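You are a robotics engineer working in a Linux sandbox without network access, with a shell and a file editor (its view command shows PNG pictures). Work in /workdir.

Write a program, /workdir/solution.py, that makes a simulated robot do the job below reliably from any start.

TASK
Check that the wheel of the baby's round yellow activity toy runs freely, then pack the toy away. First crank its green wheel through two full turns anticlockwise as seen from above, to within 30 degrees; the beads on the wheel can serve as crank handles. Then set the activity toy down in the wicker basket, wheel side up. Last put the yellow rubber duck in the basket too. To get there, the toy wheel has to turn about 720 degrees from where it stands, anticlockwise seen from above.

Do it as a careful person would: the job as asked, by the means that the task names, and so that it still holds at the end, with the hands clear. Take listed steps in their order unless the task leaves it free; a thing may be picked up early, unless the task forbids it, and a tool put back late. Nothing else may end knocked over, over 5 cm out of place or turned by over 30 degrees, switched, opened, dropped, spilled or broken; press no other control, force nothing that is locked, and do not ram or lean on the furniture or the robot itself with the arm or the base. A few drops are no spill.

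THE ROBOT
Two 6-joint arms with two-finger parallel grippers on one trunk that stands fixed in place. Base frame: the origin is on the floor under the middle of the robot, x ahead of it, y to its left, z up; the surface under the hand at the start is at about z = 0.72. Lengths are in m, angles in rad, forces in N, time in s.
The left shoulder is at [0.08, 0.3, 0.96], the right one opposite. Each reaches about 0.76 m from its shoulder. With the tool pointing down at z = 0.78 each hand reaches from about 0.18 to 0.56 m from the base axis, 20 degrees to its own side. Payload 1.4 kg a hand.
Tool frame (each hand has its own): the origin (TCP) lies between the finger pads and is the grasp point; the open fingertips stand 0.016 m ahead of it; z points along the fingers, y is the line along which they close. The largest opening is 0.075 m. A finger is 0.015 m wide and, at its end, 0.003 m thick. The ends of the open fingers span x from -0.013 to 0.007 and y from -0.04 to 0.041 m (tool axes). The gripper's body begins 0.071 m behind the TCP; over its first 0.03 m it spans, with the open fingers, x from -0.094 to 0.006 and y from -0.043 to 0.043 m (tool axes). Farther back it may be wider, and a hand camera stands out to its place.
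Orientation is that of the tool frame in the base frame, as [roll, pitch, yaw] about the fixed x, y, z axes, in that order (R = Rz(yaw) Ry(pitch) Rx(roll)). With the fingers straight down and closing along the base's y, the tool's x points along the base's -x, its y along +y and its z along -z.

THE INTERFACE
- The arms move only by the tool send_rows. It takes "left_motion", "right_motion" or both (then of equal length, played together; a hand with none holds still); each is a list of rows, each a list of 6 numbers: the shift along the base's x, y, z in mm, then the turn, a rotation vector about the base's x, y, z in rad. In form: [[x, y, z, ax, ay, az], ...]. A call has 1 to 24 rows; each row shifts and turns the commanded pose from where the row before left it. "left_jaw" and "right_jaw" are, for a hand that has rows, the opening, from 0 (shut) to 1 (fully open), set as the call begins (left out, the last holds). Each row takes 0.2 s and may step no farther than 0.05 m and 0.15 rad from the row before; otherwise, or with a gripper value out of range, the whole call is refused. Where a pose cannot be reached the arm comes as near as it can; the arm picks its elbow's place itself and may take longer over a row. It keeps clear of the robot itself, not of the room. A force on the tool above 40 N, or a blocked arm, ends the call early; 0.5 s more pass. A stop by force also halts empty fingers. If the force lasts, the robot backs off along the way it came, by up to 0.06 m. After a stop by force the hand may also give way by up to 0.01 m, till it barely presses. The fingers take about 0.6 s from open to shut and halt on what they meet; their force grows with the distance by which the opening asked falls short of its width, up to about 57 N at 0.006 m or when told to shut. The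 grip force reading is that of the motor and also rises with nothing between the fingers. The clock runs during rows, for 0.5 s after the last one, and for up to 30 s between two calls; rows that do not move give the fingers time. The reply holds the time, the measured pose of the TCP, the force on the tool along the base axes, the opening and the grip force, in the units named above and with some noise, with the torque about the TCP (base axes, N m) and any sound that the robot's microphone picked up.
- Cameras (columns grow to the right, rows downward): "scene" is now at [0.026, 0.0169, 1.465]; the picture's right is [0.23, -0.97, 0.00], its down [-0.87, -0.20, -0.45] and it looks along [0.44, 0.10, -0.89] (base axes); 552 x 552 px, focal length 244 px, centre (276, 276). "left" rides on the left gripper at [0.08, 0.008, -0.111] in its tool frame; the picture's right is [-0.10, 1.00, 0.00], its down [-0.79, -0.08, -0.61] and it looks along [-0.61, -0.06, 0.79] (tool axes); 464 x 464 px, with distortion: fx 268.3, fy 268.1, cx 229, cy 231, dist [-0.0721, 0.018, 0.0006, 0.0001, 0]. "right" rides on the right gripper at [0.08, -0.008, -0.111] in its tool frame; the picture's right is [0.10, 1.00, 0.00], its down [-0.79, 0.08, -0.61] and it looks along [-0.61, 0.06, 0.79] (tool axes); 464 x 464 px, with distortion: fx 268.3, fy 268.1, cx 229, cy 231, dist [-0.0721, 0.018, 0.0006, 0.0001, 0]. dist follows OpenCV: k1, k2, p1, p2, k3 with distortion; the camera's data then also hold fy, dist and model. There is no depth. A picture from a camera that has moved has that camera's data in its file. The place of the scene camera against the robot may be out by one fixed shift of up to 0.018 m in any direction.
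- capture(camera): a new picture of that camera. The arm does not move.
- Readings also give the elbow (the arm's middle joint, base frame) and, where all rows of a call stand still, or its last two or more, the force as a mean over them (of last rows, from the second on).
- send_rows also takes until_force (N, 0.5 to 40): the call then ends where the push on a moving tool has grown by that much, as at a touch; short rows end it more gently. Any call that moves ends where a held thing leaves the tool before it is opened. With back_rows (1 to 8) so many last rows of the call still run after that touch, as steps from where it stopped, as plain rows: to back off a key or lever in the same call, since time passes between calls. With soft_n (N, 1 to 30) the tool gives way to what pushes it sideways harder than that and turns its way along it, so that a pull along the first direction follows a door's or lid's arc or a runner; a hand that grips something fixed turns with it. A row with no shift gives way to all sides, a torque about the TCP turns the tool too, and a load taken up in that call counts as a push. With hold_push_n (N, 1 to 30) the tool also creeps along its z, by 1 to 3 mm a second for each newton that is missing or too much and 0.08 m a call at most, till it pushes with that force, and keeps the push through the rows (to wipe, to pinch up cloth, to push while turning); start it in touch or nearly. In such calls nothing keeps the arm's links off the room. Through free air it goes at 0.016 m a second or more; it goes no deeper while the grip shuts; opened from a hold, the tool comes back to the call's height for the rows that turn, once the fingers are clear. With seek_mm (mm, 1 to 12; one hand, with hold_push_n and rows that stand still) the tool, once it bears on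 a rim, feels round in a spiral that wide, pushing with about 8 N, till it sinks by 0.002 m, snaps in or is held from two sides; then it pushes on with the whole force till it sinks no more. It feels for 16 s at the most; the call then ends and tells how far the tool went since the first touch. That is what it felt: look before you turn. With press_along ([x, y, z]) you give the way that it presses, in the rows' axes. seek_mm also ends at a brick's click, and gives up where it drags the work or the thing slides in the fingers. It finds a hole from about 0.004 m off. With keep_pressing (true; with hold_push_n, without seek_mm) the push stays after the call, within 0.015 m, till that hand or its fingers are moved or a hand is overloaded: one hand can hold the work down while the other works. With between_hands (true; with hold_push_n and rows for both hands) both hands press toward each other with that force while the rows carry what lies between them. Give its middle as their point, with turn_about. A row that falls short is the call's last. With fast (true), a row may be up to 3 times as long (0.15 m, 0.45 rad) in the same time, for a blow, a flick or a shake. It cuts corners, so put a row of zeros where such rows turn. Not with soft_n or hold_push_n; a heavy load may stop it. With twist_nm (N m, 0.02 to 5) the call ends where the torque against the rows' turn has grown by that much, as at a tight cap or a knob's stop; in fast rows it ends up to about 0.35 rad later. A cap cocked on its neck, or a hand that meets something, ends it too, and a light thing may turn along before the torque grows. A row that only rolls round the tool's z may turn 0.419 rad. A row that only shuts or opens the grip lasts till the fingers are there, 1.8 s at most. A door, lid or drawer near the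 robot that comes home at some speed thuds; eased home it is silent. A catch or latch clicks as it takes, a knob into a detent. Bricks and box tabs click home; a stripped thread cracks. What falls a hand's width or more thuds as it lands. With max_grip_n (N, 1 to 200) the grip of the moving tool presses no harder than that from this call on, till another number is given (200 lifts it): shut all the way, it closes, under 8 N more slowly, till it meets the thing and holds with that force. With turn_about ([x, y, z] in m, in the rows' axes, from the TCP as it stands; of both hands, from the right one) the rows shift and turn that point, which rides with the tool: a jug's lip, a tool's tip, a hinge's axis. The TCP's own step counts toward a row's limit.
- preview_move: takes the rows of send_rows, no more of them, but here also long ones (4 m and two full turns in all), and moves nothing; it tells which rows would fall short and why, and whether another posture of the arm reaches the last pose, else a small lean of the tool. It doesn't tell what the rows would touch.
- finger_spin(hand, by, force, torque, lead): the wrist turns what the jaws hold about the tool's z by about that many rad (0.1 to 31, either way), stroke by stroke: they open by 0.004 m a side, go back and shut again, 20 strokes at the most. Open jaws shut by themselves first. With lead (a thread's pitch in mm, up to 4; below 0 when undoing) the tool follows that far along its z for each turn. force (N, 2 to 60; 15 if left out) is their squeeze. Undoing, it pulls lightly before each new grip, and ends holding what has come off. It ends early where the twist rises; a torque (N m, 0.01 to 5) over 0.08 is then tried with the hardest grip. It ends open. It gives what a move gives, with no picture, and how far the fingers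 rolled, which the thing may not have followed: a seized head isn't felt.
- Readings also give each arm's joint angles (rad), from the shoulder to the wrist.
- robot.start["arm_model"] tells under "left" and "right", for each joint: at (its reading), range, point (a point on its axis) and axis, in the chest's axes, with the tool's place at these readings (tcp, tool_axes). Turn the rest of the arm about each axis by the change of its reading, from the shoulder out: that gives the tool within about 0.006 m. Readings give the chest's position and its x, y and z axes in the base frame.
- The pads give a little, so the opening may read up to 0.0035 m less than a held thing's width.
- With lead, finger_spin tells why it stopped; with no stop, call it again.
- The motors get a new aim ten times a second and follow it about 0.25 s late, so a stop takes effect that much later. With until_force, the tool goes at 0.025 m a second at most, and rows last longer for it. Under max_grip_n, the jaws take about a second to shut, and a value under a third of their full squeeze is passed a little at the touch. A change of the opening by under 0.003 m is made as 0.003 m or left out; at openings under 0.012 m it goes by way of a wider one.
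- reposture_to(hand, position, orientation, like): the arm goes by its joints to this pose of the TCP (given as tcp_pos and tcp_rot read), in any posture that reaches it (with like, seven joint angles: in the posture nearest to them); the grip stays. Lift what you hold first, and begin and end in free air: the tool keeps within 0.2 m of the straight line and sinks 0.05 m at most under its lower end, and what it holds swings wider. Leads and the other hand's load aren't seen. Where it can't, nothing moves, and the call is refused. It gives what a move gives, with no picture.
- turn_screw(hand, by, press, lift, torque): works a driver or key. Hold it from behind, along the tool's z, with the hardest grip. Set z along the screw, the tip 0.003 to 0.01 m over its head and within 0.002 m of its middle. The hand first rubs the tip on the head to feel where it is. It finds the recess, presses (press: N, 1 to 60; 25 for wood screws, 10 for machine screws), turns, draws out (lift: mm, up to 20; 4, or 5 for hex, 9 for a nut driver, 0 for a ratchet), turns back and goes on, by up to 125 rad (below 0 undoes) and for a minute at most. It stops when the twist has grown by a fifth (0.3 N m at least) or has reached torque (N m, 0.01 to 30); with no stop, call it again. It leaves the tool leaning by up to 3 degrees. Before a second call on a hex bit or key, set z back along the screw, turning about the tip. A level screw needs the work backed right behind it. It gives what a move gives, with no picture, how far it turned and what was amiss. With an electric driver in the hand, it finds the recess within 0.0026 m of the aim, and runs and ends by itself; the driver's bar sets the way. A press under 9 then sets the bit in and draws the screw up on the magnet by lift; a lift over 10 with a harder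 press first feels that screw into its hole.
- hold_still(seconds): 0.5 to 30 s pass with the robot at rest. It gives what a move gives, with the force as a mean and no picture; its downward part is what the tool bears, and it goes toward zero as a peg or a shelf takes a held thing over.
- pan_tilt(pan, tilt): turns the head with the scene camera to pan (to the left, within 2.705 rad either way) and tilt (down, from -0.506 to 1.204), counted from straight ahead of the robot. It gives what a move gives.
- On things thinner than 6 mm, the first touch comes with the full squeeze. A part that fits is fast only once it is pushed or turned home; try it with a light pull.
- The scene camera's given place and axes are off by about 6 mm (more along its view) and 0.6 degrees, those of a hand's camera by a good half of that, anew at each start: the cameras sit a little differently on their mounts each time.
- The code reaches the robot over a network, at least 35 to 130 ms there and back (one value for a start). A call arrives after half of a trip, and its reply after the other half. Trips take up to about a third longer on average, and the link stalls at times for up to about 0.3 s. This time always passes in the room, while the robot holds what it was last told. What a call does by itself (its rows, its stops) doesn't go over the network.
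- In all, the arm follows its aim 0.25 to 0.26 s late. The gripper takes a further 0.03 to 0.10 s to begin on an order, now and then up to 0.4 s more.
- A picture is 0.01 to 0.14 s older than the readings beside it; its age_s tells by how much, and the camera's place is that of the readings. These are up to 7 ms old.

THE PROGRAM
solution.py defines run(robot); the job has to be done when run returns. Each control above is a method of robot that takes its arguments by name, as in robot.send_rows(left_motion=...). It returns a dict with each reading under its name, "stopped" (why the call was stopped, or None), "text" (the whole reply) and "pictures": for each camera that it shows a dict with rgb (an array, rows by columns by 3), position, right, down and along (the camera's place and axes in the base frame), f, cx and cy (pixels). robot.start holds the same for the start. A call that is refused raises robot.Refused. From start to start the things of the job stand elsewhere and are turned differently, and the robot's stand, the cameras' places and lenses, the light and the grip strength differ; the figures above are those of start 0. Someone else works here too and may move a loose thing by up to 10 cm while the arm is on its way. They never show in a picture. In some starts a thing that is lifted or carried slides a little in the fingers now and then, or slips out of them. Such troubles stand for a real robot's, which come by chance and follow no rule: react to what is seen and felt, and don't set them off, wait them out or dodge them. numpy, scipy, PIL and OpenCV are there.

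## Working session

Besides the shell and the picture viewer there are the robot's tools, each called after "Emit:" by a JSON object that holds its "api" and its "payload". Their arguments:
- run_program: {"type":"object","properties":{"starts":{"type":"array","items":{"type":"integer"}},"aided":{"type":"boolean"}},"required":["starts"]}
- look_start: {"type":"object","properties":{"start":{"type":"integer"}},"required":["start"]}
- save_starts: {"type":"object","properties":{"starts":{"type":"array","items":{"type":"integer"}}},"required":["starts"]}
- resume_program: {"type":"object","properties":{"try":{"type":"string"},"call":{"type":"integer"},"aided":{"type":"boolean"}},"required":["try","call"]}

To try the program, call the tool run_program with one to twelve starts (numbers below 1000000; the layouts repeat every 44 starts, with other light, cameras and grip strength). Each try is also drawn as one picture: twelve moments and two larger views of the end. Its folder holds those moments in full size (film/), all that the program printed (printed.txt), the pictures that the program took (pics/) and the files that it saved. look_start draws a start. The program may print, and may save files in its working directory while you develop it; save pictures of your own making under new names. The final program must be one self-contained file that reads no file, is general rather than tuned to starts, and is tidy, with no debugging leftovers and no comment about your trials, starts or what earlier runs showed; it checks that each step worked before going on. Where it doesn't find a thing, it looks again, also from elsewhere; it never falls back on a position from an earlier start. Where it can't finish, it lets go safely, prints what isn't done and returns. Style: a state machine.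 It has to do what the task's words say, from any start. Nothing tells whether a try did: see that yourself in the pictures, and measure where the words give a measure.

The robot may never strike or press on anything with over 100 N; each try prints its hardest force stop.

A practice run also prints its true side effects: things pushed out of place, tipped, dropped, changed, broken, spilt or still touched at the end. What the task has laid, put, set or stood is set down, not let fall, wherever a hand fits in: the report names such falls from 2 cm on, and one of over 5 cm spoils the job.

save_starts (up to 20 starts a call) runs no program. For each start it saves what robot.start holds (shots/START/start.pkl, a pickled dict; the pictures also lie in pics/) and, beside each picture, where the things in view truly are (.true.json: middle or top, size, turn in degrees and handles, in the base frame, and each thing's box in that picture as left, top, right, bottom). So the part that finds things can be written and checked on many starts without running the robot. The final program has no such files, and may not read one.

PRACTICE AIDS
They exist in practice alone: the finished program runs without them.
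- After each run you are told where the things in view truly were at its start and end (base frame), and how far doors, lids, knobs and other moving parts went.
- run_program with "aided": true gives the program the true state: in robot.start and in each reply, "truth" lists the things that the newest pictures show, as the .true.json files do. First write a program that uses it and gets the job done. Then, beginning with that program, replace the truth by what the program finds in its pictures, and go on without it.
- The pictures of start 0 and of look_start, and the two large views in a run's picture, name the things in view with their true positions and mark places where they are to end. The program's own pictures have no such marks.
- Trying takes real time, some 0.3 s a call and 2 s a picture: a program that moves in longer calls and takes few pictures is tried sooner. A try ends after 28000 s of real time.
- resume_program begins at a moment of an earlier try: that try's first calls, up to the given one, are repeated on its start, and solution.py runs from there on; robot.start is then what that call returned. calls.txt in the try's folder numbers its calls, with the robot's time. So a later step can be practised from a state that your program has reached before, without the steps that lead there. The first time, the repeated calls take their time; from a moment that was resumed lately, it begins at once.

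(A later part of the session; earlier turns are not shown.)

```bash
cd /workdir && cat src/50_things.py src/60_arm.py
```

```text
# ---------------------------------------------------------------- the things and the room

class Thing:
    """Something to be carried. `pose` is where it is believed to be; None while it is lost."""

    def __init__(self):
        self.pose, self.seen_near = None, False
        self.top_side = UP
        self.stopovers_made = 0

    def lose(self):
        self.pose, self.seen_near = None, False

    def pinch(self):
        return self.pose.apply(self.pinch_point)

    def level_axes(self):
        """Its axes as it would rest on a level surface."""
        return turn(righting(self.pose.R @ self.top_side)) @ self.pose.R

    def grip(self, yaw, tilt):
        return Pose(*self.grips(np.asarray(yaw), np.asarray(tilt)))


class Toy(Thing):
    """The activity toy; it is cranked and carried by the rim of its wheel."""
    name = "activity toy"
    middle, radius, pinch_point = np.array([0, 0, TOY_TOP / 2]), 0.092, WHEEL_CENTRE
    opening, widths, squeeze = 0.071, (0.049, 0.061), 200
    follows_hand, turn_cost = 0.82, 1.0
    balls = np.r_[np.c_[slab_outline(10 * UP, middle, 0.071, 1e-3, 2.48, 2, 16), np.full(16, 0.0165)],
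                  [[0, 0, 0.026, 0.026]]]

    def pinch_height(self):
        return WHEEL_CENTRE[2]

    @staticmethod
    def level_grips(yaws, tilts):
        """Tool offsets from the pinch point, and tool axes, that keep the fingertips just off the toy's top."""
        axes = tool_axes(yaws, tilts)
        behind = np.stack([np.cos(yaws), np.sin(yaws), 0 * yaws], -1) * np.maximum(0.008 - 0.011 * tilts, 0)[..., None]
        return -behind - 0.0032 * UP - axes @ [0.006, 0, 0.016], axes

    def grips(self, yaws, tilts):
        offsets, axes = self.level_grips(yaws, tilts)
        lean = turn(-righting(self.pose.R[:, 2]))
        return self.pinch() + offsets @ lean.T, lean @ axes

    def awkwardness(self, axes):
        """Fingers that come down beside a key are avoided."""
        closing = (axes[..., 1] @ self.pose.R)[..., :2]
        return 0.6 * np.clip((abs(closing @ unit(KEYS[:, :2]).T).max(-1) - 0.93) / 0.07, 0, 1)

    def lies_between(self, tool, grip):
        miss = tool.p - grip.p
        return np.hypot(*miss[:2]) < 0.0025 and abs(miss[2]) < 0.0011 and tool.apart(grip)[1] < 0.03


class Duck(Thing):
    """The rubber duck; it is carried by its head."""
    name = "rubber duck"
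    middle, radius, pinch_point = DUCK_MIDDLE, 0.044, DUCK_HEAD
    opening, widths, squeeze = 0.068, (0.022, 0.07), 30
    follows_hand, turn_cost = 1.0, 0.15
    balls = np.array([[*DUCK_HEAD, 0.022], [0.033, 0, 0.052, 0.011], [-0.006, 0.009, 0.025, 0.027],
                      [-0.006, -0.009, 0.025, 0.027], [-0.02, 0, 0.024, 0.024], [0.01, 0, 0.021, 0.022]])

    def pinch_height(self):
        axes = self.level_axes()
        return duck_depth(axes) + axes[2] @ (DUCK_HEAD - DUCK_MIDDLE)

    @staticmethod
    def level_grips(yaws, tilts):
        axes = tool_axes(yaws, tilts)
        return -axes @ [-0.004, 0, 0.003], axes

    def grips(self, yaws, tilts):
        offsets, axes = self.level_grips(yaws, tilts)
        return self.pinch() + offsets, axes

    def awkwardness(self, axes):
        """The jaws are best kept off the beak and the body."""
        closing = axes[..., 1] @ self.pose.R
        return 2 * closing[..., 0] ** 2 + 8 * (closing @ unit(DUCK[2, :3] - DUCK_HEAD)) ** 2

    def lies_between(self, tool, grip):
        return tool.apart(grip)[0] < 0.003


def hand_balls(opening):
    """The hand as balls (centre in the tool's frame, radius)."""
    finger = np.array([[-0.001, 0.002, 0.010, 0.007], [-0.006, 0.003, -0.008, 0.013], [-0.004, 0.008, -0.04, 0.013],
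                       [-0.032, 0.004, -0.032, 0.012], [-0.004, 0.014, -0.066, 0.013], [-0.045, 0.012, -0.062, 0.015],
                       [-0.08, 0.012, -0.068, 0.013]]) + [0, opening / 2, 0, 0]
    side = np.r_[finger, [[-0.074, 0.025, -0.088, 0.022], [-0.014, 0.025, -0.088, 0.022]]]
    spine = [[-0.044, 0, -0.13, 0.04], [-0.044, 0, -0.18, 0.045], [0.035, 0, -0.12, 0.02], [0.08, 0, -0.115, 0.028]]
    return np.r_[side, side * [1, -1, 1, 1], spine]


def box_distance(points, half):
    beyond = abs(points) - half
    return np.linalg.norm(np.maximum(beyond, 0), axis=-1) + np.minimum(beyond.max(-1), 0)


class Room:
    """What is known of the table and of what stands on it."""
    CELL, CORNER, CLUTTER_TOP = 0.01, np.array([-0.3, -1.0]), TABLE_Z + 0.07

    def __init__(self):
        self.toy, self.duck, self.basket = Toy(), Duck(), None
        self.clutter_distance = np.ones((201, 141), np.float32)
        self.proven = np.zeros((0, 2), np.float32)

    def map_clutter(self, view):
        """Note the other things on the table, known by their strong colours."""
        vivid = cv2.morphologyEx(view.colours["vivid"] * (1 - toy_cover(view, self.toy.pose)),
                                 cv2.MORPH_OPEN, np.ones((3, 3), np.uint8))
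        vivid = cv2.morphologyEx(vivid, cv2.MORPH_CLOSE, np.ones((5, 5), np.uint8))
        cells = np.stack(np.meshgrid(np.arange(141), np.arange(201)), -1) * self.CELL + self.CORNER
        taken = np.min([sample(vivid, view.project(np.insert(cells, 2, TABLE_Z + height, -1)))
                        for height in (0.02, 0.04)], 0) > 0.4
        taken &= box_distance(self.basket.local(np.insert(cells, 2, TABLE_Z, -1))[..., :2], RIM_HALF) > 0.02
        self.clutter_distance = cv2.distanceTransform(np.uint8(~taken), cv2.DIST_L2, 5) * self.CELL - 0.015

    def note_footprints(self):
        """Whatever has stood somewhere proves that the table reaches there."""
        points = [self.basket.apply(rounded_box(FOOT_HALF, FOOT_CORNER, 0.1))[:, :2]]
        points += [thing.pose.apply(thing.middle)[:2] + 0.8 * thing.radius * circle(12)
                   for thing in (self.toy, self.duck) if thing.pose]
        self.proven = cv2.convexHull(np.float32(np.concatenate([self.proven] + points)))[:, 0]

    def move_basket(self, seen):
        """Take over a new pose of the basket; what lies in it goes along."""
        yaw = seen.yaw if self.basket is None else self.basket.yaw + wrap(2 * (seen.yaw - self.basket.yaw)) / 2
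        basket = Pose([seen.p[0], seen.p[1], TABLE_Z], yawed(yaw))
        for thing in (self.toy, self.duck):
            if self.packed(thing):
                thing.pose = basket * self.basket.inverse() * thing.pose
        self.basket = basket

    def packed(self, thing):
        if thing.pose is None or self.basket is None:
            return False
        middle = self.basket.local(thing.pose.apply(thing.middle))
        return (abs(middle[:2]) < FLOOR_HALF).all() and middle[2] < BASKET_HEIGHT - 0.025

    def basket_distance(self, points):
        local = self.basket.local(points)
        rise = np.clip(local[..., 2:] / (BASKET_HEIGHT - RIM_TUBE), 0, 1)
        inner = FLOOR_HALF + rise * (RIM_HALF - 2 * RIM_TUBE - FLOOR_HALF)
        inside = -box_distance(local[..., :2], inner - 0.018) + 0.018
        outside = box_distance(local[..., :2], RIM_HALF - RIM_CORNER) - RIM_CORNER
        return self.prism_distance(np.maximum(inside, outside), local[..., 2] - BASKET_HEIGHT)

    @staticmethod
    def prism_distance(beside, above):
        return np.hypot(np.maximum(beside, 0), np.maximum(above, 0)) + np.minimum(np.maximum(beside, above), 0)

    def clearance(self, positions, axes, balls, without=None, table=True):
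        """The least distance from the balls, set at each of these poses, to anything else."""
        points = positions[..., None, :] + balls[:, :3] @ np.swapaxes(axes, -1, -2)
        clutter = sample(self.clutter_distance - 1, (points[..., :2] - self.CORNER) / self.CELL) + 1
        distances = [box_distance(points - PLATE_MIDDLE, PLATE_HALF),
                     self.prism_distance(clutter, points[..., 2] - self.CLUTTER_TOP)]
        if table:
            distances.append(points[..., 2] - TABLE_Z)
        if self.basket:
            distances.append(self.basket_distance(points))
        for thing in (self.toy, self.duck):
            if thing.pose and thing is not without:
                beside = np.linalg.norm((points - thing.pose.apply(thing.middle))[..., :2], axis=-1) - thing.radius
                top = (thing.pose.apply(thing.balls[:, :3])[:, 2] + thing.balls[:, 3]).max()
                distances.append(self.prism_distance(beside, points[..., 2] - top))
        return (np.min(distances, 0) - balls[:, 3]).min(-1)

    def basket_spots(self, thing):
        """Pinch points for the thing on the basket's floor: the toy goes to one end, the duck wherever there is room."""
        if thing is self.toy:
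            spots = np.array([[-0.05, 0], [0.05, 0]])
        else:
            spots = np.stack(np.meshgrid(np.arange(-0.13, 0.131, 0.01), np.arange(-0.06, 0.061, 0.015)), -1)
        return self.basket.apply(np.insert(spots.reshape(-1, 2), 2, BASKET_FLOOR + thing.pinch_height(), -1))

    def has_room_for(self, thing):
        spots = self.basket_spots(thing)
        return np.isfinite(fit_costs(self, thing, spots)).any()

    def table_spots(self, thing):
        """Pinch points for the thing on the open table, and a cost for those near the limit of its known extent."""
        low, high = self.proven.min(0), self.proven.max(0)
        spots = np.stack(np.meshgrid(*[np.arange(a, b, 0.02) for a, b in zip(low, high)]), -1).reshape(-1, 2)
        depth = np.array([cv2.pointPolygonTest(self.proven, spot.tolist(), True) for spot in spots])
        spots = np.insert(spots, 2, TABLE_Z + thing.pinch_height(), -1)
        free = (depth > 0.03) & (box_distance(self.basket.local(spots)[:, :2], RIM_HALF) > 0.6 * thing.radius)
        free &= self.clearance(spots, np.eye(3), np.array([[0, 0, 0, 0.8 * thing.radius]]), thing, table=False) > 0
        return spots[free], (np.maximum(0.07 - depth[free], 0) / 0.03) ** 2


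# ---------------------------------------------------------------- an arm

class Arm:
    """One arm with its hand and camera.

    The hand truly points some degrees away from where the motors read it; `skew` holds that turn, in axes that
    swing with the arm. `tool` and all goals are true poses, `read` and `aim` are in the motors' terms.
    """

    def __init__(self, robot, name):
        self.robot, self.name, self.reply = robot, name, robot.start
        self.base = (np.array(robot.start["chest position"]) + robot.start["arm_model"][name]["point"][0]) * [1, 1, 0]
        self.aim, self.skew = self.read, np.zeros(3)
        self.tool_in_camera = View(robot.start["pictures"][name]).given.inverse() * self.read
        self.mount_shifts, self.margin = [], 0.0
        self.load, self.in_hand = None, None
        self.view(robot.start["pictures"][name])

    @property
    def read(self):
        axes = Rotation.from_euler("xyz", self.reply[self.name + "_tcp_rot"]).as_matrix()
        return Pose(self.reply[self.name + "_tcp_pos"], axes)

    @property
    def gap(self):
        return self.reply[self.name + "_finger_gap"]

    @property
    def tool(self):
        return self.skewed(self.read, 1)

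    @property
    def trail(self):
        """How far the hand stays above its aim."""
        return self.read.p[2] - self.aim.p[2]

    def bearing(self, points):
        return np.arctan2(points[..., 1] - self.base[1], points[..., 0] - self.base[0])

    def skewed(self, pose, sign):
        pivot = pose.apply(ROLL_AXIS)
        return pose.turned(sign * yawed(self.bearing(pivot)) @ self.skew, pivot)

    def view(self, picture):
        if len(self.mount_shifts) < 3 and self.load is None and self.gap > 0.066:
            shift = camera_shift(View(picture), self.tool_in_camera, self.gap)
            self.mount_shifts += [] if shift is None else [shift]
        view = View(picture, np.median(self.mount_shifts or [np.zeros(3)], 0))
        view.pose = self.tool * (view.given * self.tool_in_camera).inverse() * view.pose
        return view

    def look(self):
        return self.view(self.robot.capture(camera=self.name)["pictures"][self.name])

    def level_by(self, seen):
        """Learn the skew from a thing that is known to stand level; returns the thing's corrected pose."""
        pivot, correction = self.read.apply(ROLL_AXIS), righting(seen.R[:, 2])
        skew = self.skew + correction @ yawed(self.bearing(pivot))
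        if np.linalg.norm(skew) > 0.14:
            return seen
        self.skew = skew
        return seen.turned(correction, pivot)

    def slack(self, positions, axes):
        """How far the joints stay from their limits at these tool poses (rad, or tenths of a metre of reach)."""
        pivots = positions + axes @ ROLL_AXIS - self.base
        axes = turn(-self.skew) @ yawed(-np.arctan2(pivots[..., 1], pivots[..., 0])) @ axes
        wrists = np.stack([np.hypot(pivots[..., 0], pivots[..., 1]), 0 * pivots[..., 0], pivots[..., 2]], -1)
        wrists = wrists + axes @ (WRIST - ROLL_AXIS)
        axes = yawed(-np.arctan2(wrists[..., 1], wrists[..., 0])) @ axes
        x, z = axes[..., 0], axes[..., 2]
        side, pitch = np.arcsin(np.clip(z[..., 1], -1, 1)), np.arctan2(z[..., 0], z[..., 2]) % (2 * np.pi)
        roll = np.arctan2(x[..., 1] / np.cos(side), x[..., 0] * np.cos(pitch) - x[..., 2] * np.sin(pitch))
        out = np.hypot(wrists[..., 0], wrists[..., 1]) - SHOULDER[0] - WRIST_LINK * np.sin(pitch)
        rise = wrists[..., 2] - SHOULDER[1] - WRIST_LINK * np.cos(pitch)
        span = np.hypot(out, rise)
        bend = np.arccos(np.clip((span ** 2 - UPPER_ARM ** 2 - FOREARM ** 2) / (2 * UPPER_ARM * FOREARM), -1, 1))
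        shoulder = np.arctan2(out, rise) - np.arctan2(FOREARM * np.sin(bend), UPPER_ARM + FOREARM * np.cos(bend))
        elbow = bend + FOREARM_BEND
        return np.min([10 * (UPPER_ARM + FOREARM - span), 2.06 - abs(roll), 1.2 - abs(side), 3.05 - elbow,
                       2 * (1.536 - abs(pitch - shoulder - elbow)), 2.05 - shoulder, shoulder + 1.0,
                       1.9 - abs(self.bearing(positions))], 0) - self.margin

    def stance(self, pose):
        """A pose as bearing, reach, height, two leans and a roll; straight lines in these terms suit the arm."""
        bearing = self.bearing(pose.p)
        axes = yawed(-bearing) @ pose.R @ FINGERS_DOWN
        lean = -righting(axes[:, 2])
        roll = Pose(pose.p, turn(-lean) @ axes).yaw
        return np.array([bearing, np.hypot(*(pose.p - self.base)[:2]), pose.p[2], lean[0], lean[1], roll])

    def unfold(self, stances):
        """The positions and axes of stances."""
        bearing, reach, height, lean_x, lean_y, roll = np.moveaxis(np.asarray(stances, float), -1, 0)
        positions = self.base + np.stack([reach * np.cos(bearing), reach * np.sin(bearing), height], -1)
        return positions, yawed(bearing) @ turn(np.stack([lean_x, lean_y, 0 * roll], -1)) @ yawed(roll) @ FINGERS_DOWN

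    @staticmethod
    def along(corners, step, swing):
        """Stances from the first corner through the others, at most a step and a swing apart."""
        stances = []
        for first, last in zip(corners, corners[1:]):
            change = last - first
            length = np.linalg.norm(change[:3] * [max(first[1], last[1]), 1, 1])
            angle = np.linalg.norm([change[3], change[4], change[0] + change[5]]) + 0.5 * abs(change[0])
            stances += list(np.linspace(first, last, int(np.ceil(max(length / step, angle / swing))) + 1)[1:])
        return np.array(stances or corners[-1:])

    def aims(self, stances):
        return [self.skewed(Pose(*pose), -1) for pose in zip(*self.unfold(stances))]

    @staticmethod
    def row(first, last):
        return np.r_[1000 * (last.p - first.p), rotvec(last.R @ first.R.T)]

    def can_follow(self, stances):
        """Ask the robot whether it reaches these stances in turn."""
        aims = self.aims(stances[::-1][::len(stances) // 24 + 1][::-1])
        rows = [self.row(first, last).tolist() for first, last in zip([self.aim] + aims, aims)]
        return "fall short" not in self.robot.preview_move(**{self.name + "_motion": rows})["text"]

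    def send(self, aims, **options):
        """Step the commanded pose through these aims."""
        rows = []
        for aim in aims:
            distance, angle = self.aim.apart(aim)
            count = int(max(distance / 0.045, angle / 0.14)) + 1
            rows += [(self.row(self.aim, aim) / count).tolist()] * count
            self.aim = aim
        for start in range(0, len(rows), 24):
            self.reply = self.robot.send_rows(**{self.name + "_motion": rows[start:start + 24]}, **options)
            if self.load:
                self.load.pose = self.tool * self.in_hand
            fell_short = "out of reach" in self.reply["text"]
            if fell_short or self.reply["stopped"]:
                self.aim, self.margin = self.read, min(self.margin + 0.04 * fell_short, 0.12)
                raise Setback(f"the {self.name} arm {self.reply['stopped'] or 'fell short'}")
            if self.load and not self.holds(self.load):
                self.aim = self.read
                raise Setback(f"the {self.load.name} left the fingers")

    def take_aim(self):
        """Command the present pose outright, since a move that was cut short leaves the commanded pose unknown."""
        self.aim = self.read
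        self.reply = self.robot.reposture_to(
            hand=self.name, position=self.reply[self.name + "_tcp_pos"],
            orientation=self.reply[self.name + "_tcp_rot"], like=self.reply[self.name + "_joint angles"])

    def holds(self, thing):
        return thing.widths[0] < self.gap < thing.widths[1]

    def follow(self, stances):
        self.send(self.aims(stances))
        distance, angle = self.read.apart(self.aim)
        if distance > 0.035 or angle > 0.15:
            self.aim = self.read
            raise Setback(f"the {self.name} arm did not get where it was sent")

    def glide(self, goal, step, swing=0.06):
        """Go straight to a pose nearby."""
        self.follow(self.along([self.stance(self.tool), self.stance(goal)], step, swing))

    def nudge(self, shift, swing=np.zeros(3), step=0.012):
        """Move the commanded pose in a straight line."""
        count = int(np.linalg.norm(shift) / step) + 1
        goal = self.aim.turned(swing, self.aim.p).shifted(shift)
        self.send([self.aim.toward(goal, (k + 1) / count) for k in range(count)])

    def settle(self, goal, tolerance):
        """Go to a pose nearby, correcting for the give and the friction of the joints."""
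        for attempt in range(7):
            shift, swing = goal.p - self.tool.p, rotvec(goal.R @ self.tool.R.T)
            if np.linalg.norm(shift * [0.6, 0.6, 1]) < tolerance and np.linalg.norm(swing) < 0.008 + 6 * tolerance:
                return
            if attempt and np.linalg.norm(self.aim.p + shift - self.read.p) > 0.025:
                return
            self.nudge(shift, swing)

    def relax(self):
        """Stop pushing on whatever the hand touches."""
        self.send([self.read])

    def set_jaws(self, opening, squeeze=200):
        self.send([self.aim], max_grip_n=squeeze, **{self.name + "_jaw": min(opening / FULL_OPENING, 1.0)})
```

```bash
cd /workdir && cat src/70_plan.py
```

```text
# ---------------------------------------------------------------- planning

@dataclass
class Plan:
    """A grip on a thing, and what it is for: a stroke of the wheel, or a move to the basket or to a spot on the table."""
    cost: float
    arm: Arm
    thing: Thing
    yaw: float
    tilt: float
    stroke: float = 0.0
    stopovers: tuple = None


def shortfall(value, least, ample, scale):
    """A cost that grows as a value sinks below ample, and is infinite below the least."""
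    return np.where(value < least, np.inf, (np.maximum(ample - value, 0) / scale) ** 2)


def pose_costs(room, arm, thing, positions, axes):
    """What it costs to have the hand at these poses round the thing; infinite where it cannot be."""
    positions, axes = np.broadcast_arrays(positions[..., None], axes)
    positions = positions[..., 0]
    slack = np.minimum(arm.slack(positions, axes), arm.slack(positions - HOVER * axes[..., 2], axes))
    costs = shortfall(slack, 0.05, 0.3, 0.15) + (np.arccos(np.clip(-axes[..., 2, 2], -1, 1)) / 0.35) ** 2
    near = np.isfinite(costs)
    clearance = room.clearance(positions[near], axes[near], hand_balls(thing.opening), thing)
    costs[near] += shortfall(clearance, 0.004, 0.025, 0.01)
    return costs


def pick_costs(room, arm, thing):
    """By tilt and yaw: the cost of gripping the thing where it is."""
    positions, axes = thing.grips(*np.meshgrid(GRIP_YAWS, GRIP_TILTS))
    change = np.arccos(np.clip(((axes * arm.tool.R).sum((-1, -2)) - 1) / 2, -1, 1))
    away = np.linalg.norm(arm.tool.p - thing.pinch()) > 0.15
    return pose_costs(room, arm, thing, positions, axes) + thing.awkwardness(axes) + (1.0 if away else 0.4 * change)


def spot_costs(room, arm, thing, spots):
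    """By spot, tilt and yaw: the cost of holding the thing at each of these pinch points."""
    offsets, axes = thing.level_grips(*np.meshgrid(GRIP_YAWS, GRIP_TILTS))
    return pose_costs(room, arm, thing, spots[:, None, None] + offsets, axes)


def fit_costs(room, thing, spots):
    """By spot and by the turn of the hand on the way: the cost of the thing's lying there."""
    axes = yawed(thing.follows_hand * GRIP_YAWS) @ thing.level_axes()
    clearance = room.clearance(spots[:, None] - axes @ thing.pinch_point, axes, thing.balls, thing, table=False)
    return shortfall(clearance, 0.0, 0.03, 0.012) + thing.turn_cost * GRIP_YAWS ** 2


def plan_move(room, arm, thing, spots, extra):
    """The cheapest grip with which this arm can take the thing to one of the spots, each with its extra cost."""
    pick = pick_costs(room, arm, thing)
    if np.isinf(pick).all() or not len(spots):
        return Plan(np.inf, arm, thing, 0.0, 0.0)
    hold, fit = spot_costs(room, arm, thing, spots), fit_costs(room, thing, spots) + np.reshape(extra, (-1, 1))
    half = len(GRIP_YAWS) // 2
    total = pick + np.min([(np.roll(hold, half - k, 2) + fit[:, k, None, None]).min(0) for k in range(2 * half)], 0)
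    tilt, yaw = np.unravel_index(total.argmin(), total.shape)
    return Plan(total.min(), arm, thing, GRIP_YAWS[yaw], GRIP_TILTS[tilt])


def plan_stopover(room, arms, thing):
    """A move to a spot on the table from which an arm can easily take the thing on to the basket."""
    spots, extra = room.table_spots(thing)
    slots = room.basket_spots(thing)
    fit = fit_costs(room, thing, slots).min(1)
    onward = np.full(len(spots), np.inf)
    for arm in arms:
        into_basket = (spot_costs(room, arm, thing, slots).min(2) + fit[:, None]).min(0)
        if np.isfinite(into_basket).any():
            onward = np.minimum(onward, (spot_costs(room, arm, thing, spots).min(2) + into_basket).min(1))
    useful = np.isfinite(onward) & (np.linalg.norm((spots - thing.pinch())[:, :2], axis=1) > 0.03)
    stopovers = spots[useful], (extra + onward)[useful]
    plan = min((plan_move(room, arm, thing, *stopovers) for arm in arms), key=lambda plan: plan.cost)
    plan.cost, plan.stopovers = plan.cost + 3 + 5 * thing.stopovers_made, stopovers
    return plan


def plan_packing(room, arms, thing):
    """The next move of a thing toward the basket: straight in, or by way of a stopover if that is easier."""
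    plans = [plan_move(room, arm, thing, room.basket_spots(thing), 0.0) for arm in arms]
    return min(plans + [plan_stopover(room, arms, thing)], key=lambda plan: plan.cost)


def plan_stroke(room, arms, angle):
    """The grip for the next stroke of the wheel, with so much still to turn; None if no arm is well placed."""
    best, spacing, way = None, GRIP_YAWS[1] - GRIP_YAWS[0], 1 if angle > 0 else -1
    for arm in arms:
        positions, axes = room.toy.grips(*np.meshgrid(GRIP_YAWS, GRIP_TILTS[:4]))
        worst = hold = pose_costs(room, arm, room.toy, positions, axes)
        start = room.toy.awkwardness(axes) + 0.5 * (np.linalg.norm(arm.tool.p - room.toy.pinch()) > 0.15)
        for steps in range(1, int(np.ceil(min(abs(angle), 3.14) / spacing)) + 1):
            worst = np.maximum(worst, np.roll(hold, -way * steps, 1))
            stroke = min(steps * spacing, abs(angle))
            costs = worst + start + 3 * min(abs(angle), np.pi) / stroke
            if stroke >= min(abs(angle), 1.5) and costs.min() < (best.cost if best else np.inf):
                tilt, yaw = np.unravel_index(costs.argmin(), costs.shape)
                best = Plan(costs.min(), arm, room.toy, GRIP_YAWS[yaw], GRIP_TILTS[tilt], way * stroke)
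    return best


def plan_place(room, arm, spots, extra):
    """The tool pose at which the arm's load rests on the best of the spots; None if it can reach none."""
    thing = arm.load
    fit = fit_costs(room, thing, spots) + np.reshape(extra, (-1, 1))
    fit += 3 * np.linalg.norm((spots - thing.pinch())[:, :2], axis=1, keepdims=True)
    grip = arm.in_hand.inverse()
    for thing_axes in (thing.level_axes(), thing.pose.R):
        turned = yawed(GRIP_YAWS) @ thing_axes
        positions, axes = spots[:, None] + turned @ (grip.p - thing.pinch_point), turned @ grip.R
        total = fit + pose_costs(room, arm, thing, positions, axes)
        if np.isfinite(total).any():
            spot, yaw = np.unravel_index(total.argmin(), total.shape)
            return Pose(positions[spot, yaw], axes[yaw])
    return None


def stance_clearance(room, arm, stances):
    """The clearance of the hand and its load in these stances."""
    balls = hand_balls(arm.gap)
    if arm.load:
        balls = np.r_[balls, np.c_[arm.in_hand.apply(arm.load.balls[:, :3]), arm.load.balls[:, 3]]]
    return room.clearance(*arm.unfold(stances), balls, arm.load)


def raised(room, arm, stance, height, may_draw_in=True):
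    """The stance lifted to a height; where the arm is too short for that, the hand leans outward or draws in."""
    stance = np.r_[stance[:2], max(height, stance[2]), stance[3:]]
    leans, draws = np.meshgrid(np.arange(0, 0.9, 0.05), np.arange(0, 0.21 if may_draw_in else 0.01, 0.02))
    options = stance - np.multiply.outer(leans, np.eye(6)[4]) - np.multiply.outer(draws, np.eye(6)[1])
    costs = leans / 0.15 + draws / 0.05 + 200 * np.maximum(0.1 - arm.slack(*arm.unfold(options)), 0)
    costs += 300 * np.maximum(0.02 - stance_clearance(room, arm, options), 0)
    return options[np.unravel_index(costs.argmin(), costs.shape)]


def route_fault(room, arm, stances):
    """How much clearance or slack a way lacks, beyond what its ends lack already."""
    positions, axes = arm.unfold(stances)
    clearance, slack = stance_clearance(room, arm, stances), arm.slack(positions, axes)
    needed = np.full(len(stances), 0.025)
    for end in (0, -1):
        beside = np.linalg.norm((positions - positions[end])[:, :2], axis=1)
        needed = np.minimum(needed, clearance[end] - 0.003 + 0.4 * beside)
    return max((needed - clearance).max(), (min(slack[0], slack[-1], 0.04) - 0.02 - slack.min()) / 10, 0)


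def plan_route(room, arm, goal):
    """Stances along the lowest safe way to a pose: straight, or up, across and down; a folded arm first moves out."""
    here, last = arm.stance(arm.tool), arm.stance(goal)
    makeshifts = []
    for first in (here, here + [0, 0.04, 0.015, 0, 0, 0]):
        middle = (first + last) / 2
        vias = [[], [raised(room, arm, middle, 0)]]
        heights = np.arange(max(first[2], last[2]), 1.05, 0.025)
        for via in chain(vias, ([raised(room, arm, stance, z) for stance in (first, middle, last)] for z in heights)):
            corners = [here, first, *via, last]
            fault = route_fault(room, arm, np.r_[[here], arm.along(corners, 0.015, 0.1)])
            route = arm.along(corners, *((0.02, 0.07) if arm.load else (0.035, 0.12)))
            if fault > 0:
                makeshifts.append((fault, route))
            elif arm.can_follow(route):
                return route
    for fault, route in sorted(makeshifts, key=lambda makeshift: makeshift[0]):
        if fault < 0.015 and arm.can_follow(route):
            return route
    raise Setback(f"the {arm.name} arm has no clear way")
```

```bash
cd /workdir && cat src/80_job.py
```

```text
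# ---------------------------------------------------------------- the job

class Job:
    """The state machine. Each state is a method that returns the next state, or None when there is nothing left."""

    def __init__(self, robot):
        self.robot, self.room = robot, Room()
        self.toy, self.duck = self.room.toy, self.room.duck
        self.arms = [Arm(robot, "left"), Arm(robot, "right")]
        self.scene_shift = None
        self.dial, self.turned = 0.0, None
        self.plan, self.picked_from = None, None
        self.setbacks = 0

    def run(self):
        state = self.survey
        for _ in range(MAX_STEPS):
            try:
                state = state()
            except (Setback, self.robot.Refused) as trouble:
                print("Setback:", trouble)
                self.setbacks += 1
                state = self.recover if self.setbacks <= MAX_SETBACKS else self.give_up
            if state is None:
                return
        self.give_up()

    # ------------------------------------------------------------ states

    def survey(self):
        """With both arms out of the way, see from the head where everything is."""
        for arm in self.arms:
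            self.park(arm)
        view = self.scene()
        if not self.note_basket(see_basket(view)):
            return self.find_basket
        if self.scene_shift is None:
            return self.calibrate
        self.note_from_afar(view)
        self.room.map_clutter(view)
        return self.decide

    def find_basket(self):
        pan, tilt = self.robot.start["head pan, tilt"]
        for more_pan, more_tilt in ((0, -0.25), (0.6, 0), (-0.6, 0), (1.2, 0), (-1.2, 0)):
            self.robot.pan_tilt(pan=pan + more_pan, tilt=tilt + more_tilt)
            if self.note_basket(see_basket(self.scene())):
                return self.survey
        raise Setback("the basket is nowhere to be seen")

    def calibrate(self):
        """Look at the basket with a hand and with the head, to learn how far each is off."""
        arm = self.nearest_arm(self.room.basket.p)
        self.travel(arm, self.lookout(arm, self.room.basket.p, 0.1))
        by_head = see_basket(self.scene())
        by_hand = by_head and see_basket_near(arm.look(), by_head.pose)
        self.scene_shift = np.zeros(3)
        if by_hand:
            self.room.move_basket(arm.level_by(by_hand.pose))
            self.scene_shift = self.room.basket.p - by_head.pose.p
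        return self.survey

    def decide(self):
        """Choose the next thing to do, in the order of the task."""
        room, toy, duck = self.room, self.toy, self.duck
        room.note_footprints()
        if toy.pose is None or (room.packed(toy) and not toy.seen_near):
            return self.search
        if abs(self.left_to_turn()) > np.radians(16 if room.packed(toy) else 9):
            self.plan = plan_stroke(room, self.arms, self.left_to_turn()) or plan_stopover(room, self.arms, toy)
        elif not self.toy_packed():
            self.plan = plan_packing(room, self.arms, toy)
        elif duck.pose is None:
            return self.search
        elif not room.packed(duck):
            self.plan = plan_packing(room, self.arms, duck if room.has_room_for(duck) else toy)
        else:
            return self.verify
        if np.isfinite(self.plan.cost):
            return self.approach
        if not self.plan.thing.seen_near:
            return self.search
        raise Setback(f"no arm can get at the {self.plan.thing.name}")

    def search(self):
        """Look for a thing with the hand cameras: where it is believed to be, in the basket, then all over the table."""
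        thing = self.duck if self.toy.seen_near else self.toy
        stops = [(self.nearest_arm(place.p), place.p) for place in (thing.pose, self.room.basket) if place]
        for arm in sorted(self.arms, key=lambda arm: arm is not stops[-1][0]):
            bearings = np.sign(arm.base[1]) * np.array([-1.1, -0.6, 0.0, 0.6, 1.2])
            stops += [(arm, arm.base + yawed(bearing) @ [0.37, 0, 0]) for bearing in bearings]
        for arm, place in stops:
            self.travel(arm, self.lookout(arm, place, 0.1))
            if self.sight(arm, thing, arm.look()):
                return self.decide
        thing.lose()
        self.setbacks += MAX_SETBACKS // 4
        raise Setback(f"the {thing.name} is nowhere to be seen")

    def approach(self):
        """Stop short of the grip and make sure that the thing is still where it was."""
        arm, thing = self.plan.arm, self.plan.thing
        self.travel(arm, thing.grip(self.plan.yaw, self.plan.tilt).backed(HOVER))
        arm.take_aim()
        arm.set_jaws(thing.opening)
        skew = arm.skew
        if self.track(arm, thing) > 0.01 or np.linalg.norm(arm.skew - skew) > 0.03:
            return self.decide
        return self.grip

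    def grip(self):
        """Bring the fingers round the thing under the eye of the hand camera, and close them."""
        arm, thing, plan = self.plan.arm, self.plan.thing, self.plan
        for back in (0.025, 0.006, 0, 0, 0, 0):
            arm.settle(thing.grip(plan.yaw, plan.tilt).backed(back), 0.0007 + 0.06 * back)
            if self.track(arm, thing) > 0.008:
                self.withdraw(arm)
                return self.decide
            if thing.lies_between(arm.tool, thing.grip(plan.yaw, plan.tilt)):
                break
        else:
            if arm.tool.apart(thing.grip(plan.yaw, plan.tilt))[0] > 0.004:
                raise Setback(f"the fingers did not get round the {thing.name}")
        if thing is self.toy and self.turned is None:
            self.turned = 0.0
        arm.set_jaws(0.0, thing.squeeze)
        if not arm.holds(thing):
            raise Setback(f"the fingers missed the {thing.name}")
        return self.crank if plan.stroke else self.lift

    def crank(self):
        """Turn the wheel through one stroke, let go, and read how far it went."""
        arm, stroke = self.plan.arm, self.plan.stroke
        start, axle, centre = arm.tool.shifted(-CRANK_PRESS * UP), self.toy.pose.R[:, 2], self.toy.pinch()
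        before = self.turned
        angles = np.linspace(0, stroke, int(abs(stroke) / 0.1) + 2)
        self.dial, self.turned = self.dial + 0.7 * stroke, self.turned + 0.7 * stroke
        arm.send([arm.skewed(start.turned(angle * axle, centre), -1) for angle in angles])
        self.let_go(arm, self.toy)
        self.track(arm, self.toy)
        if abs(self.turned - before - stroke) > np.pi / 2:
            raise Setback("the wheel did not follow the hand")
        return self.survey if abs(self.left_to_turn()) < np.radians(9) else self.decide

    def lift(self):
        """Raise the thing off its support and see that it has come along."""
        arm, thing = self.plan.arm, self.plan.thing
        self.picked_from = thing.pinch()
        arm.load, arm.in_hand = thing, arm.tool.inverse() * thing.pose
        arm.nudge(0.045 * UP, step=0.008)
        self.sight_load(arm)
        return self.carry_to_table if self.plan.stopovers else self.carry_to_basket

    def carry_to_table(self):
        arm = self.plan.arm
        goal = self.place_for(arm, *self.plan.stopovers)
        self.travel(arm, goal.shifted(0.035 * UP))
        self.sight_load(arm)
        arm.load.stopovers_made += 1
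        self.lower(arm, self.place_for(arm, *self.plan.stopovers))
        return self.release

    def carry_to_basket(self):
        """Hold the thing over its place in the basket, check both once more, and lower it."""
        arm, room = self.plan.arm, self.room
        for _ in range(5):
            goal = self.place_for(arm, room.basket_spots(arm.load), 0.0)
            above = raised(room, arm, arm.stance(goal), goal.p[2] + BASKET_HEIGHT + 0.025, may_draw_in=False)
            self.travel(arm, Pose(*arm.unfold(above)))
            self.sight_load(arm)
            if not self.note_basket(see_basket(self.scene())):
                raise Setback("the basket is not in view")
            revised = self.place_for(arm, room.basket_spots(arm.load), 0.0)
            if np.linalg.norm((revised.p - goal.p)[:2]) < 0.02 and goal.apart(revised)[1] < 0.2:
                self.lower(arm, revised)
                return self.release
        raise Setback("the basket's place is unclear")

    def release(self):
        arm, thing = self.plan.arm, self.plan.arm.load
        self.let_go(arm, thing)
        thing.seen_near = self.sight(arm, thing, arm.look())
        return self.survey

    def verify(self):
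        """Look into the basket: the toy lies level with its wheel at the goal, and the duck is there too."""
        arm, unseen = self.nearest_arm(self.room.basket.p), [self.toy, self.duck]
        for target, short in ((self.room.basket.p, 0.08), (self.toy.pose.p, 0.03), (self.duck.pose.p, 0.03)):
            if unseen:
                self.travel(arm, self.lookout(arm, target, short))
                view = arm.look()
                unseen = [thing for thing in unseen if not self.sight(arm, thing, view)]
        for thing in unseen:
            thing.lose()
        return self.survey if self.undone() else self.finish

    def finish(self):
        for arm in self.arms:
            self.park(arm)
        print(f"Done: the wheel turned {np.degrees(self.turned):.0f} degrees; the toy and the duck are in the basket.")

    def recover(self):
        """Put down what is still held, get the hands clear and look again."""
        for arm in self.arms:
            if arm.load and arm.holds(arm.load) and self.sight(arm, arm.load, arm.look()):
                self.put_back(arm)
            elif arm.load:
                arm.load.lose()
                arm.load = None
            if arm.gap < 0.06:
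                arm.relax()
                arm.set_jaws(0.068)
            if arm.tool.p[2] < TABLE_Z + 0.1:
                self.withdraw(arm)
        return self.survey

    def give_up(self):
        for step in (self.recover, lambda: [self.park(arm) for arm in self.arms]):
            try:
                step()
            except (Setback, self.robot.Refused) as trouble:
                print("Setback:", trouble)
        print("Not done:", "; ".join(self.undone()) or "the last look into the basket")

    # ------------------------------------------------------------ how things stand

    def left_to_turn(self):
        return WHEEL_GOAL - (self.turned or 0.0)

    def toy_packed(self):
        return self.room.packed(self.toy) and self.toy.pose.lean < 0.17

    def undone(self):
        faults = (("turning the wheel twice round", abs(self.left_to_turn()) > np.radians(16)),
                  ("setting the toy down in the basket", not self.toy_packed()),
                  ("putting the duck in the basket", not self.room.packed(self.duck)))
        return [step for step, faulty in faults if faulty]

    # ------------------------------------------------------------ looking

    def scene(self):
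        view = View(self.robot.capture(camera="scene")["pictures"]["scene"])
        if self.scene_shift is not None:
            view.pose = view.pose.shifted(self.scene_shift)
        return view

    def note_basket(self, seen):
        """Take in the head's sighting of the basket, unless it only confirms what is known better."""
        if seen is None or seen.quality < 0.3:
            return False
        known = self.room.basket
        if (known is None or np.linalg.norm((seen.pose.p - known.p)[:2]) > 0.006
                or abs(wrap(2 * (seen.pose.yaw - known.yaw))) > 0.06):
            self.room.move_basket(seen.pose)
        return True

    def note_from_afar(self, view):
        """Take in the head's sightings of the toy and the duck, where they are news."""
        for thing in (self.toy, self.duck):
            if self.room.packed(thing):
                continue
            if thing is self.toy:
                seen = spot_toy(view, TABLE_Z)
            else:
                seen = spot_duck(view, TABLE_Z, toy_cover(view, self.toy.pose))
            if seen and (thing.pose is None or np.linalg.norm((seen.pose.p - thing.pose.p)[:2]) > 0.025):
                thing.pose, thing.seen_near = seen.pose, False

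    def sight(self, arm, thing, view):
        """Update a thing from a hand camera's picture; False if it does not show there."""
        held = thing is arm.load
        floor = thing.pinch()[2] - thing.pinch_height() if held else TABLE_Z + BASKET_FLOOR * self.room.packed(thing)
        if thing is self.toy:
            seen = see_toy(view, floor, thing.pose and (thing.pose, self.dial))
        elif held:
            seen = see_held_duck(view, toy_cover(view, self.toy.pose), thing.pose)
        else:
            seen = see_duck(view, floor, toy_cover(view, self.toy.pose), thing.pose)
        if seen is None:
            return False
        thing.pose, thing.seen_near = seen.pose, True
        if thing is self.toy:
            if self.turned is not None:
                self.turned += wrap(seen.dial - self.dial)
            self.dial = seen.dial
            if not held and seen.quality > 0.55:
                thing.pose = arm.level_by(seen.pose)
        elif not held:
            if seen.pose.lean < 0.2:
                thing.pose = seen.pose.turned(righting(seen.pose.R[:, 2]), thing.pinch())
            thing.top_side = thing.pose.R[2]
        return True

    def track(self, arm, thing):
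        """Look at a thing near the hand; returns how far it is from where it was believed to be."""
        before = arm.tool.local(thing.pinch())
        if not self.sight(arm, thing, arm.look()) and not self.sight(arm, thing, arm.look()):
            thing.lose()
            raise Setback(f"the {thing.name} is not in view")
        return np.linalg.norm(arm.tool.local(thing.pinch()) - before)

    def sight_load(self, arm):
        """See how the load sits in the fingers now."""
        if self.sight(arm, arm.load, arm.look()):
            arm.in_hand = arm.tool.inverse() * arm.load.pose
            if np.linalg.norm(arm.in_hand.apply(arm.load.pinch_point)) > 0.04:
                raise Setback(f"the {arm.load.name} did not come along")

    # ------------------------------------------------------------ moving

    def nearest_arm(self, place):
        return min(self.arms, key=lambda arm: np.linalg.norm(arm.base - place))

    def lookout(self, arm, target, short):
        """A high pose whose camera looks down on a target from a little short of it."""
        reach = np.clip(np.hypot(*(target - arm.base)[:2]) - short, 0.22, 0.42)
        return Pose(*arm.unfold(raised(self.room, arm, np.array([arm.bearing(target), reach, 0, 0, 0, 0]), 0.98)))

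    def park(self, arm):
        rest = Pose(*arm.unfold([1.2 * np.sign(arm.base[1]), 0.27, 0.99, 0, 0, 0]))
        if arm.tool.apart(rest)[0] > 0.04:
            arm.follow(plan_route(self.room, arm, rest))

    def travel(self, arm, goal):
        for other in self.arms:
            if other is not arm:
                self.park(other)
        arm.follow(plan_route(self.room, arm, goal))

    def place_for(self, arm, spots, extra):
        goal = plan_place(self.room, arm, spots, extra)
        if goal is None:
            raise Setback(f"there is no room for the {arm.load.name} within reach")
        return goal

    def lower(self, arm, goal):
        """Lower the load until its support takes it over, which shows in the hand's ceasing to follow its aim."""
        near, start = goal.shifted(0.018 * UP), arm.stance(arm.tool)
        stances = arm.along([start, arm.stance(near)], 0.012, 0.06)
        for stretch in np.array_split(stances, (len(stances) + 1) // 2):
            arm.follow(stretch)
            if arm.trail > 0.016:
                arm.nudge(0.05 * UP)
                raise Setback(f"the {arm.load.name} caught on something")
        arm.nudge(np.r_[(near.p - arm.tool.p)[:2], -0.003], rotvec(near.R @ arm.tool.R.T))
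        free_trail = max(arm.trail, 0.003)
        for _ in range(16):
            arm.nudge(-0.004 * UP)
            if arm.trail > free_trail + 0.007:
                return
        raise Setback(f"nothing took the weight of the {arm.load.name}")

    def put_back(self, arm):
        """Set the load down on the table, near where it was taken from."""
        arm.in_hand = arm.tool.inverse() * arm.load.pose
        spots, extra = self.room.table_spots(arm.load)
        goal = self.place_for(arm, spots, extra + 20 * np.linalg.norm(spots - self.picked_from, axis=1))
        self.travel(arm, goal.shifted(0.035 * UP))
        self.lower(arm, goal)
        self.let_go(arm, arm.load)

    def let_go(self, arm, thing):
        arm.relax()
        arm.load = None
        arm.set_jaws(max(min(thing.opening, arm.gap + 0.02), 0.06))
        self.withdraw(arm)

    def withdraw(self, arm):
        arm.glide(arm.tool.backed(HOVER), 0.015)


def run(robot):
    Job(robot).run()
```

```bash
cd /workdir && cat dev/t_duck.py dev/load.py dev/trace.py dev/ed.py; ls runs shots | head -60
```

```text
exec(open('/workdir/dev/load.py').read())
ims=[]
def rep(tag,v,toy,T):
    t0=time.time(); k=see_duck(v,.72,toy)
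    if k is None: print(tag,'none %.2fs'%(time.time()-t0)); return
    print(tag,'%.2fs'%(time.time()-t0),((k.pose.p-[*T['centre'][:2],.72])*1000).round(1),round((np.degrees(k.pose.yaw)-T['yaw']+180)%360-180,1),round(np.degrees(k.pose.lean),1),round(k.quality,2))
for i in range(20):
    d=pickle.load(open(f'shots/{i}/start.pkl','rb')); v=View(d['pictures']['scene']); T=truth(i); t=spot_toy(v,.72); TT=T['baby activity toy']
    print(i,'toy',((t.pose.p-[*TT['centre'][:2],.72])*1000).round(1),round((np.degrees(t.pose.yaw)-TT['yaw']+180)%360-180,1),round(t.quality,2),end=' | ')
    rep('duck',v,t.pose,T.get('rubber duck',{'centre':[0,0],'yaw':0}))
for s in (15,17,16):
    log=pickle.load(open(f'runs/004_start{s}/log.pkl','rb')); st=log[0][2]; T=truth(s)['rubber duck']
    tic=View(st['pictures']['right']).given.inverse()*rpose(st,'right')
    L=[l[2]['pictures']['right'] for l in log if 'right' in l[2].get('pictures',{})]
    sh=[camera_shift(View(p),tic,.075) for p in L]; sh=np.median([x for x in sh if x is not None],0)
    for p in L:
        v=View(p,sh); t=see_toy(v,.72) or spot_toy(v,.72); rep(s,v,t and t.pose,T)
import sys,pickle,time,json,glob,os; sys.path.insert(0,'/workdir/dev')
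for f in sorted(glob.glob('/workdir/src/*.py')): exec(compile(open(f).read(),f,'exec'))
from montage import montage
np.set_printoptions(precision=4,suppress=True,linewidth=170)
def rpose(r,h): return Pose(r[h+'_tcp_pos'],Rotation.from_euler('xyz',r[h+'_tcp_rot']).as_matrix())
def truth(i):
    return {t['name']:t for c in ['scene','left','right'] for t in json.load(open(f'/workdir/shots/{i}/pics/000_{c}.true.json'))['things'] if 'top' not in t}
def dots(view,pts,z=2,col=(255,0,255),im=None):
    if im is None: im=cv2.resize(np.clip(view.rgb[...,::-1],0,255).astype(np.uint8),None,fx=z,fy=z,interpolation=cv2.INTER_CUBIC)
    for p in pts:
        if abs(p).max()<5000: cv2.circle(im,tuple(int(v) for v in (p+.5)*z),1 if z<3 else 2,col,-1)
    return im
def runlog(d):
    return pickle.load(open(f'/workdir/runs/{d}/log.pkl','rb'))
def views(d,L=None):
    start,log,V=L or runlog(d); out=[]
    for n,name,p,R,before,held,toy in V:
        k=n-1
        while not (log[k][0]=='capture' and log[k][1]['camera']!='scene'): k-=1
        v=View(log[k][2]['pictures'][log[k][1]['camera']]); v.pose=Pose(p,R)
        out.append(dict(n=n,name=name,v=v,before=before and Pose(*before),held=held,toy=toy and Pose(*toy),truth={t['name']:t for t in log[k][2].get('truth',[]) if 'top' not in t}))
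    return out


# ---- development trace
import pickle, time, traceback, builtins
OUT = open('trace.txt', 'w')
def print(*a, **k):
    builtins.print(*a, file=OUT, flush=True)
    if a and str(a[0]).startswith(('Setback', 'Done', 'Not done', 'calls', 'Traceback', '   STOP', '   TEXT')): builtins.print(f'#{SPY.n}', *[str(x)[:1500] for x in a])
np.set_printoptions(precision=3, suppress=True, linewidth=200, legacy='1.25')
class Spy:
    def __init__(s, robot):
        s.r = robot; s.start = robot.start; s.Refused = robot.Refused; s.n = 0; s.t = 0; s.truth = {}; s.log = []; s.note(robot.start)
    def note(s, r):
        for t in r.get('truth', []) or []:
            if 'top' not in t: s.truth[t['name']] = t
        s.t = r.get('time_s', s.t)
    def __getattr__(s, name):
        def f(**k):
            r = getattr(s.r, name)(**k); s.n += 1; s.note(r)
            s.log.append((name, k, {a: b for a, b in r.items() if a != 'text'}))
            if name == 'preview_move' and 'short' in r['text']: print('   preview', r['text'][:20], r['text'][r['text'].find('('):][:120])
            if r.get('stopped'): print('   STOP', r['stopped'])
            if name == 'send_rows':
                extra = [l for l in r['text'].split('\n') if not any(l.startswith(p) for p in ('time_s', 'left_', 'right_', 'chest', 'head pan', 'left joints', 'right joints', 'truth'))]
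                if extra: print('   TEXT', extra)
            return r
        return f
SPY = None; VIEWS = []
def mm(v): return (np.asarray(v) * 1000).round(1)
def _state(name):
    f = getattr(Job, name)
    def g(self):
        print(f'[{SPY.n:3d} {SPY.t:6.1f}] {name}')
        r = f(self)
        if name == 'decide' and r == self.approach:
            p = self.plan; print(f'      plan {p.arm.name} {p.thing.name} cost {p.cost:.1f} yaw {np.degrees(wrap(p.yaw - p.arm.bearing(p.thing.pinch()))):.0f} tilt {np.degrees(p.tilt):.0f} stroke {np.degrees(p.stroke):.0f} stop {bool(p.stopovers)}')
        if name in ('survey', 'calibrate'):
            print('      basket', self.room.basket and (self.room.basket.p[:2], round(np.degrees(self.room.basket.yaw), 1)), 'toy', self.toy.pose and self.toy.pose.p, 'duck', self.duck.pose and self.duck.pose.p, 'shift', self.scene_shift, [np.degrees(a.skew) for a in self.arms])
        return r
    setattr(Job, name, g)
for _n in 'survey find_basket calibrate decide search approach grip crank lift carry_to_table carry_to_basket release verify finish recover give_up'.split(): _state(_n)
_sight = Job.sight
def sight(self, arm, thing, view):
    before = thing.pose
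    ok = _sight(self, arm, thing, view)
    VIEWS.append((SPY.n, thing.name, view.pose.p, view.pose.R, before and (before.p, before.R), thing is arm.load, self.toy.pose and (self.toy.pose.p, self.toy.pose.R)))
    T = SPY.truth.get('baby activity toy' if thing is self.toy else 'rubber duck', {})
    tr = (T.get('centre'), T.get('yaw'), T.get('tilt'), SPY.truth.get('toy wheel', {}).get('now') if thing is self.toy else '') if T else ''
    if not ok: print(f'      #{SPY.n} {thing.name} NOT SEEN', tr); return ok
    miss = ''
    if self.plan and self.plan.thing is thing and thing is not arm.load: miss = 'miss %s' % mm(arm.tool.p - thing.grip(self.plan.yaw, self.plan.tilt).p)
    print(f'      #{SPY.n} {thing.name[-4:]} q {LAST[0]:.2f} at', thing.pose.apply(thing.middle), f'yaw {np.degrees(thing.pose.yaw):.0f} lean {np.degrees(thing.pose.lean):.1f}', 'in tool', mm(arm.tool.local(thing.pinch())), miss,
          f'turned {np.degrees(self.turned or 0):.1f} skew {np.degrees(arm.skew)[:2].round(1)}' if thing is self.toy else '', f'gap {arm.gap}', tr)
    return ok
Job.sight = sight
LAST = [0]
def _q(f):
    def g(*a):
        r = f(*a); LAST[0] = r.quality if r else 0; return r
    return g
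see_toy, see_duck, see_held_duck = _q(see_toy), _q(see_duck), _q(see_held_duck)
_sbn = see_basket_near
def see_basket_near(view, rough):
    r = _sbn(view, rough); T = SPY.truth.get('wicker basket', {})
    VIEWS.append((SPY.n, 'basket', view.pose.p, view.pose.R, (rough.p, rough.R), False, None))
    print(f'      #{SPY.n} basket by hand', r and (r.pose.p, round(np.degrees(r.pose.yaw), 1), round(np.degrees(r.pose.lean), 1), round(r.quality, 2)), 'was', rough.p, T.get('centre'), T.get('yaw'))
    return r
_nb = Job.note_basket
def nb(self, seen):
    print('      basket by head', seen and (seen.pose.p, round(np.degrees(seen.pose.yaw), 1), round(seen.quality, 2))); return _nb(self, seen)
Job.note_basket = nb
_lower = Job.lower
def lower(self, arm, goal):
    n = SPY.n; _lower(self, arm, goal)
    print('      lowered: miss', mm(arm.tool.p - goal.p), 'trail', mm(arm.read.p - arm.aim.p), 'z', mm([r[arm.name + '_tcp_pos'][2] - goal.p[2] for _, _, r in SPY.log[n:]]), 'Fz', [r[arm.name + '_ft_force'][2] for _, _, r in SPY.log[n:]])
Job.lower = lower
def run(robot):
    global SPY
    SPY = Spy(robot); VIEWS.clear(); t0 = time.process_time()
    try: Job(SPY).run()
    except Exception: print(traceback.format_exc())
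    finally:
        print('calls', SPY.n, 'time', SPY.t, 'cpu %.0f' % (time.process_time() - t0))
        pickle.dump((robot.start, SPY.log, VIEWS), open('log.pkl', 'wb'))
def sub(path, old, new):
    s=open(path).read(); assert s.count(old)==1,(path,old,s.count(old)); open(path,'w').write(s.replace(old,new))
def between(path, a, b, new):
    s=open(path).read(); i=s.index(a); j=s.index(b,i) if b else len(s); open(path,'w').write(s[:i]+new+s[j:])
H,G,V,TO,D,B,T,A,P,J=['/workdir/src/'+n for n in '00_head.py 10_geometry.py 20_view.py 30_toy.py 35_duck.py 40_basket.py 50_things.py 60_arm.py 70_plan.py 80_job.py'.split()]
runs:
002_start6
003_start6
004_start15
004_start16
004_start17
005_start7
006_start1
006_start12
006_start16
006_start4
006_start7
006_start9
007_start12
008_start12
009_start12
009_start14
009_start18
009_start4
010_start2
010_start3
010_start4
010_start5
010_start6
010_start8

shots:
0
1
10
11
12
13
14
15
16
17
18
19
2
3
4
5
6
7
8
9
```

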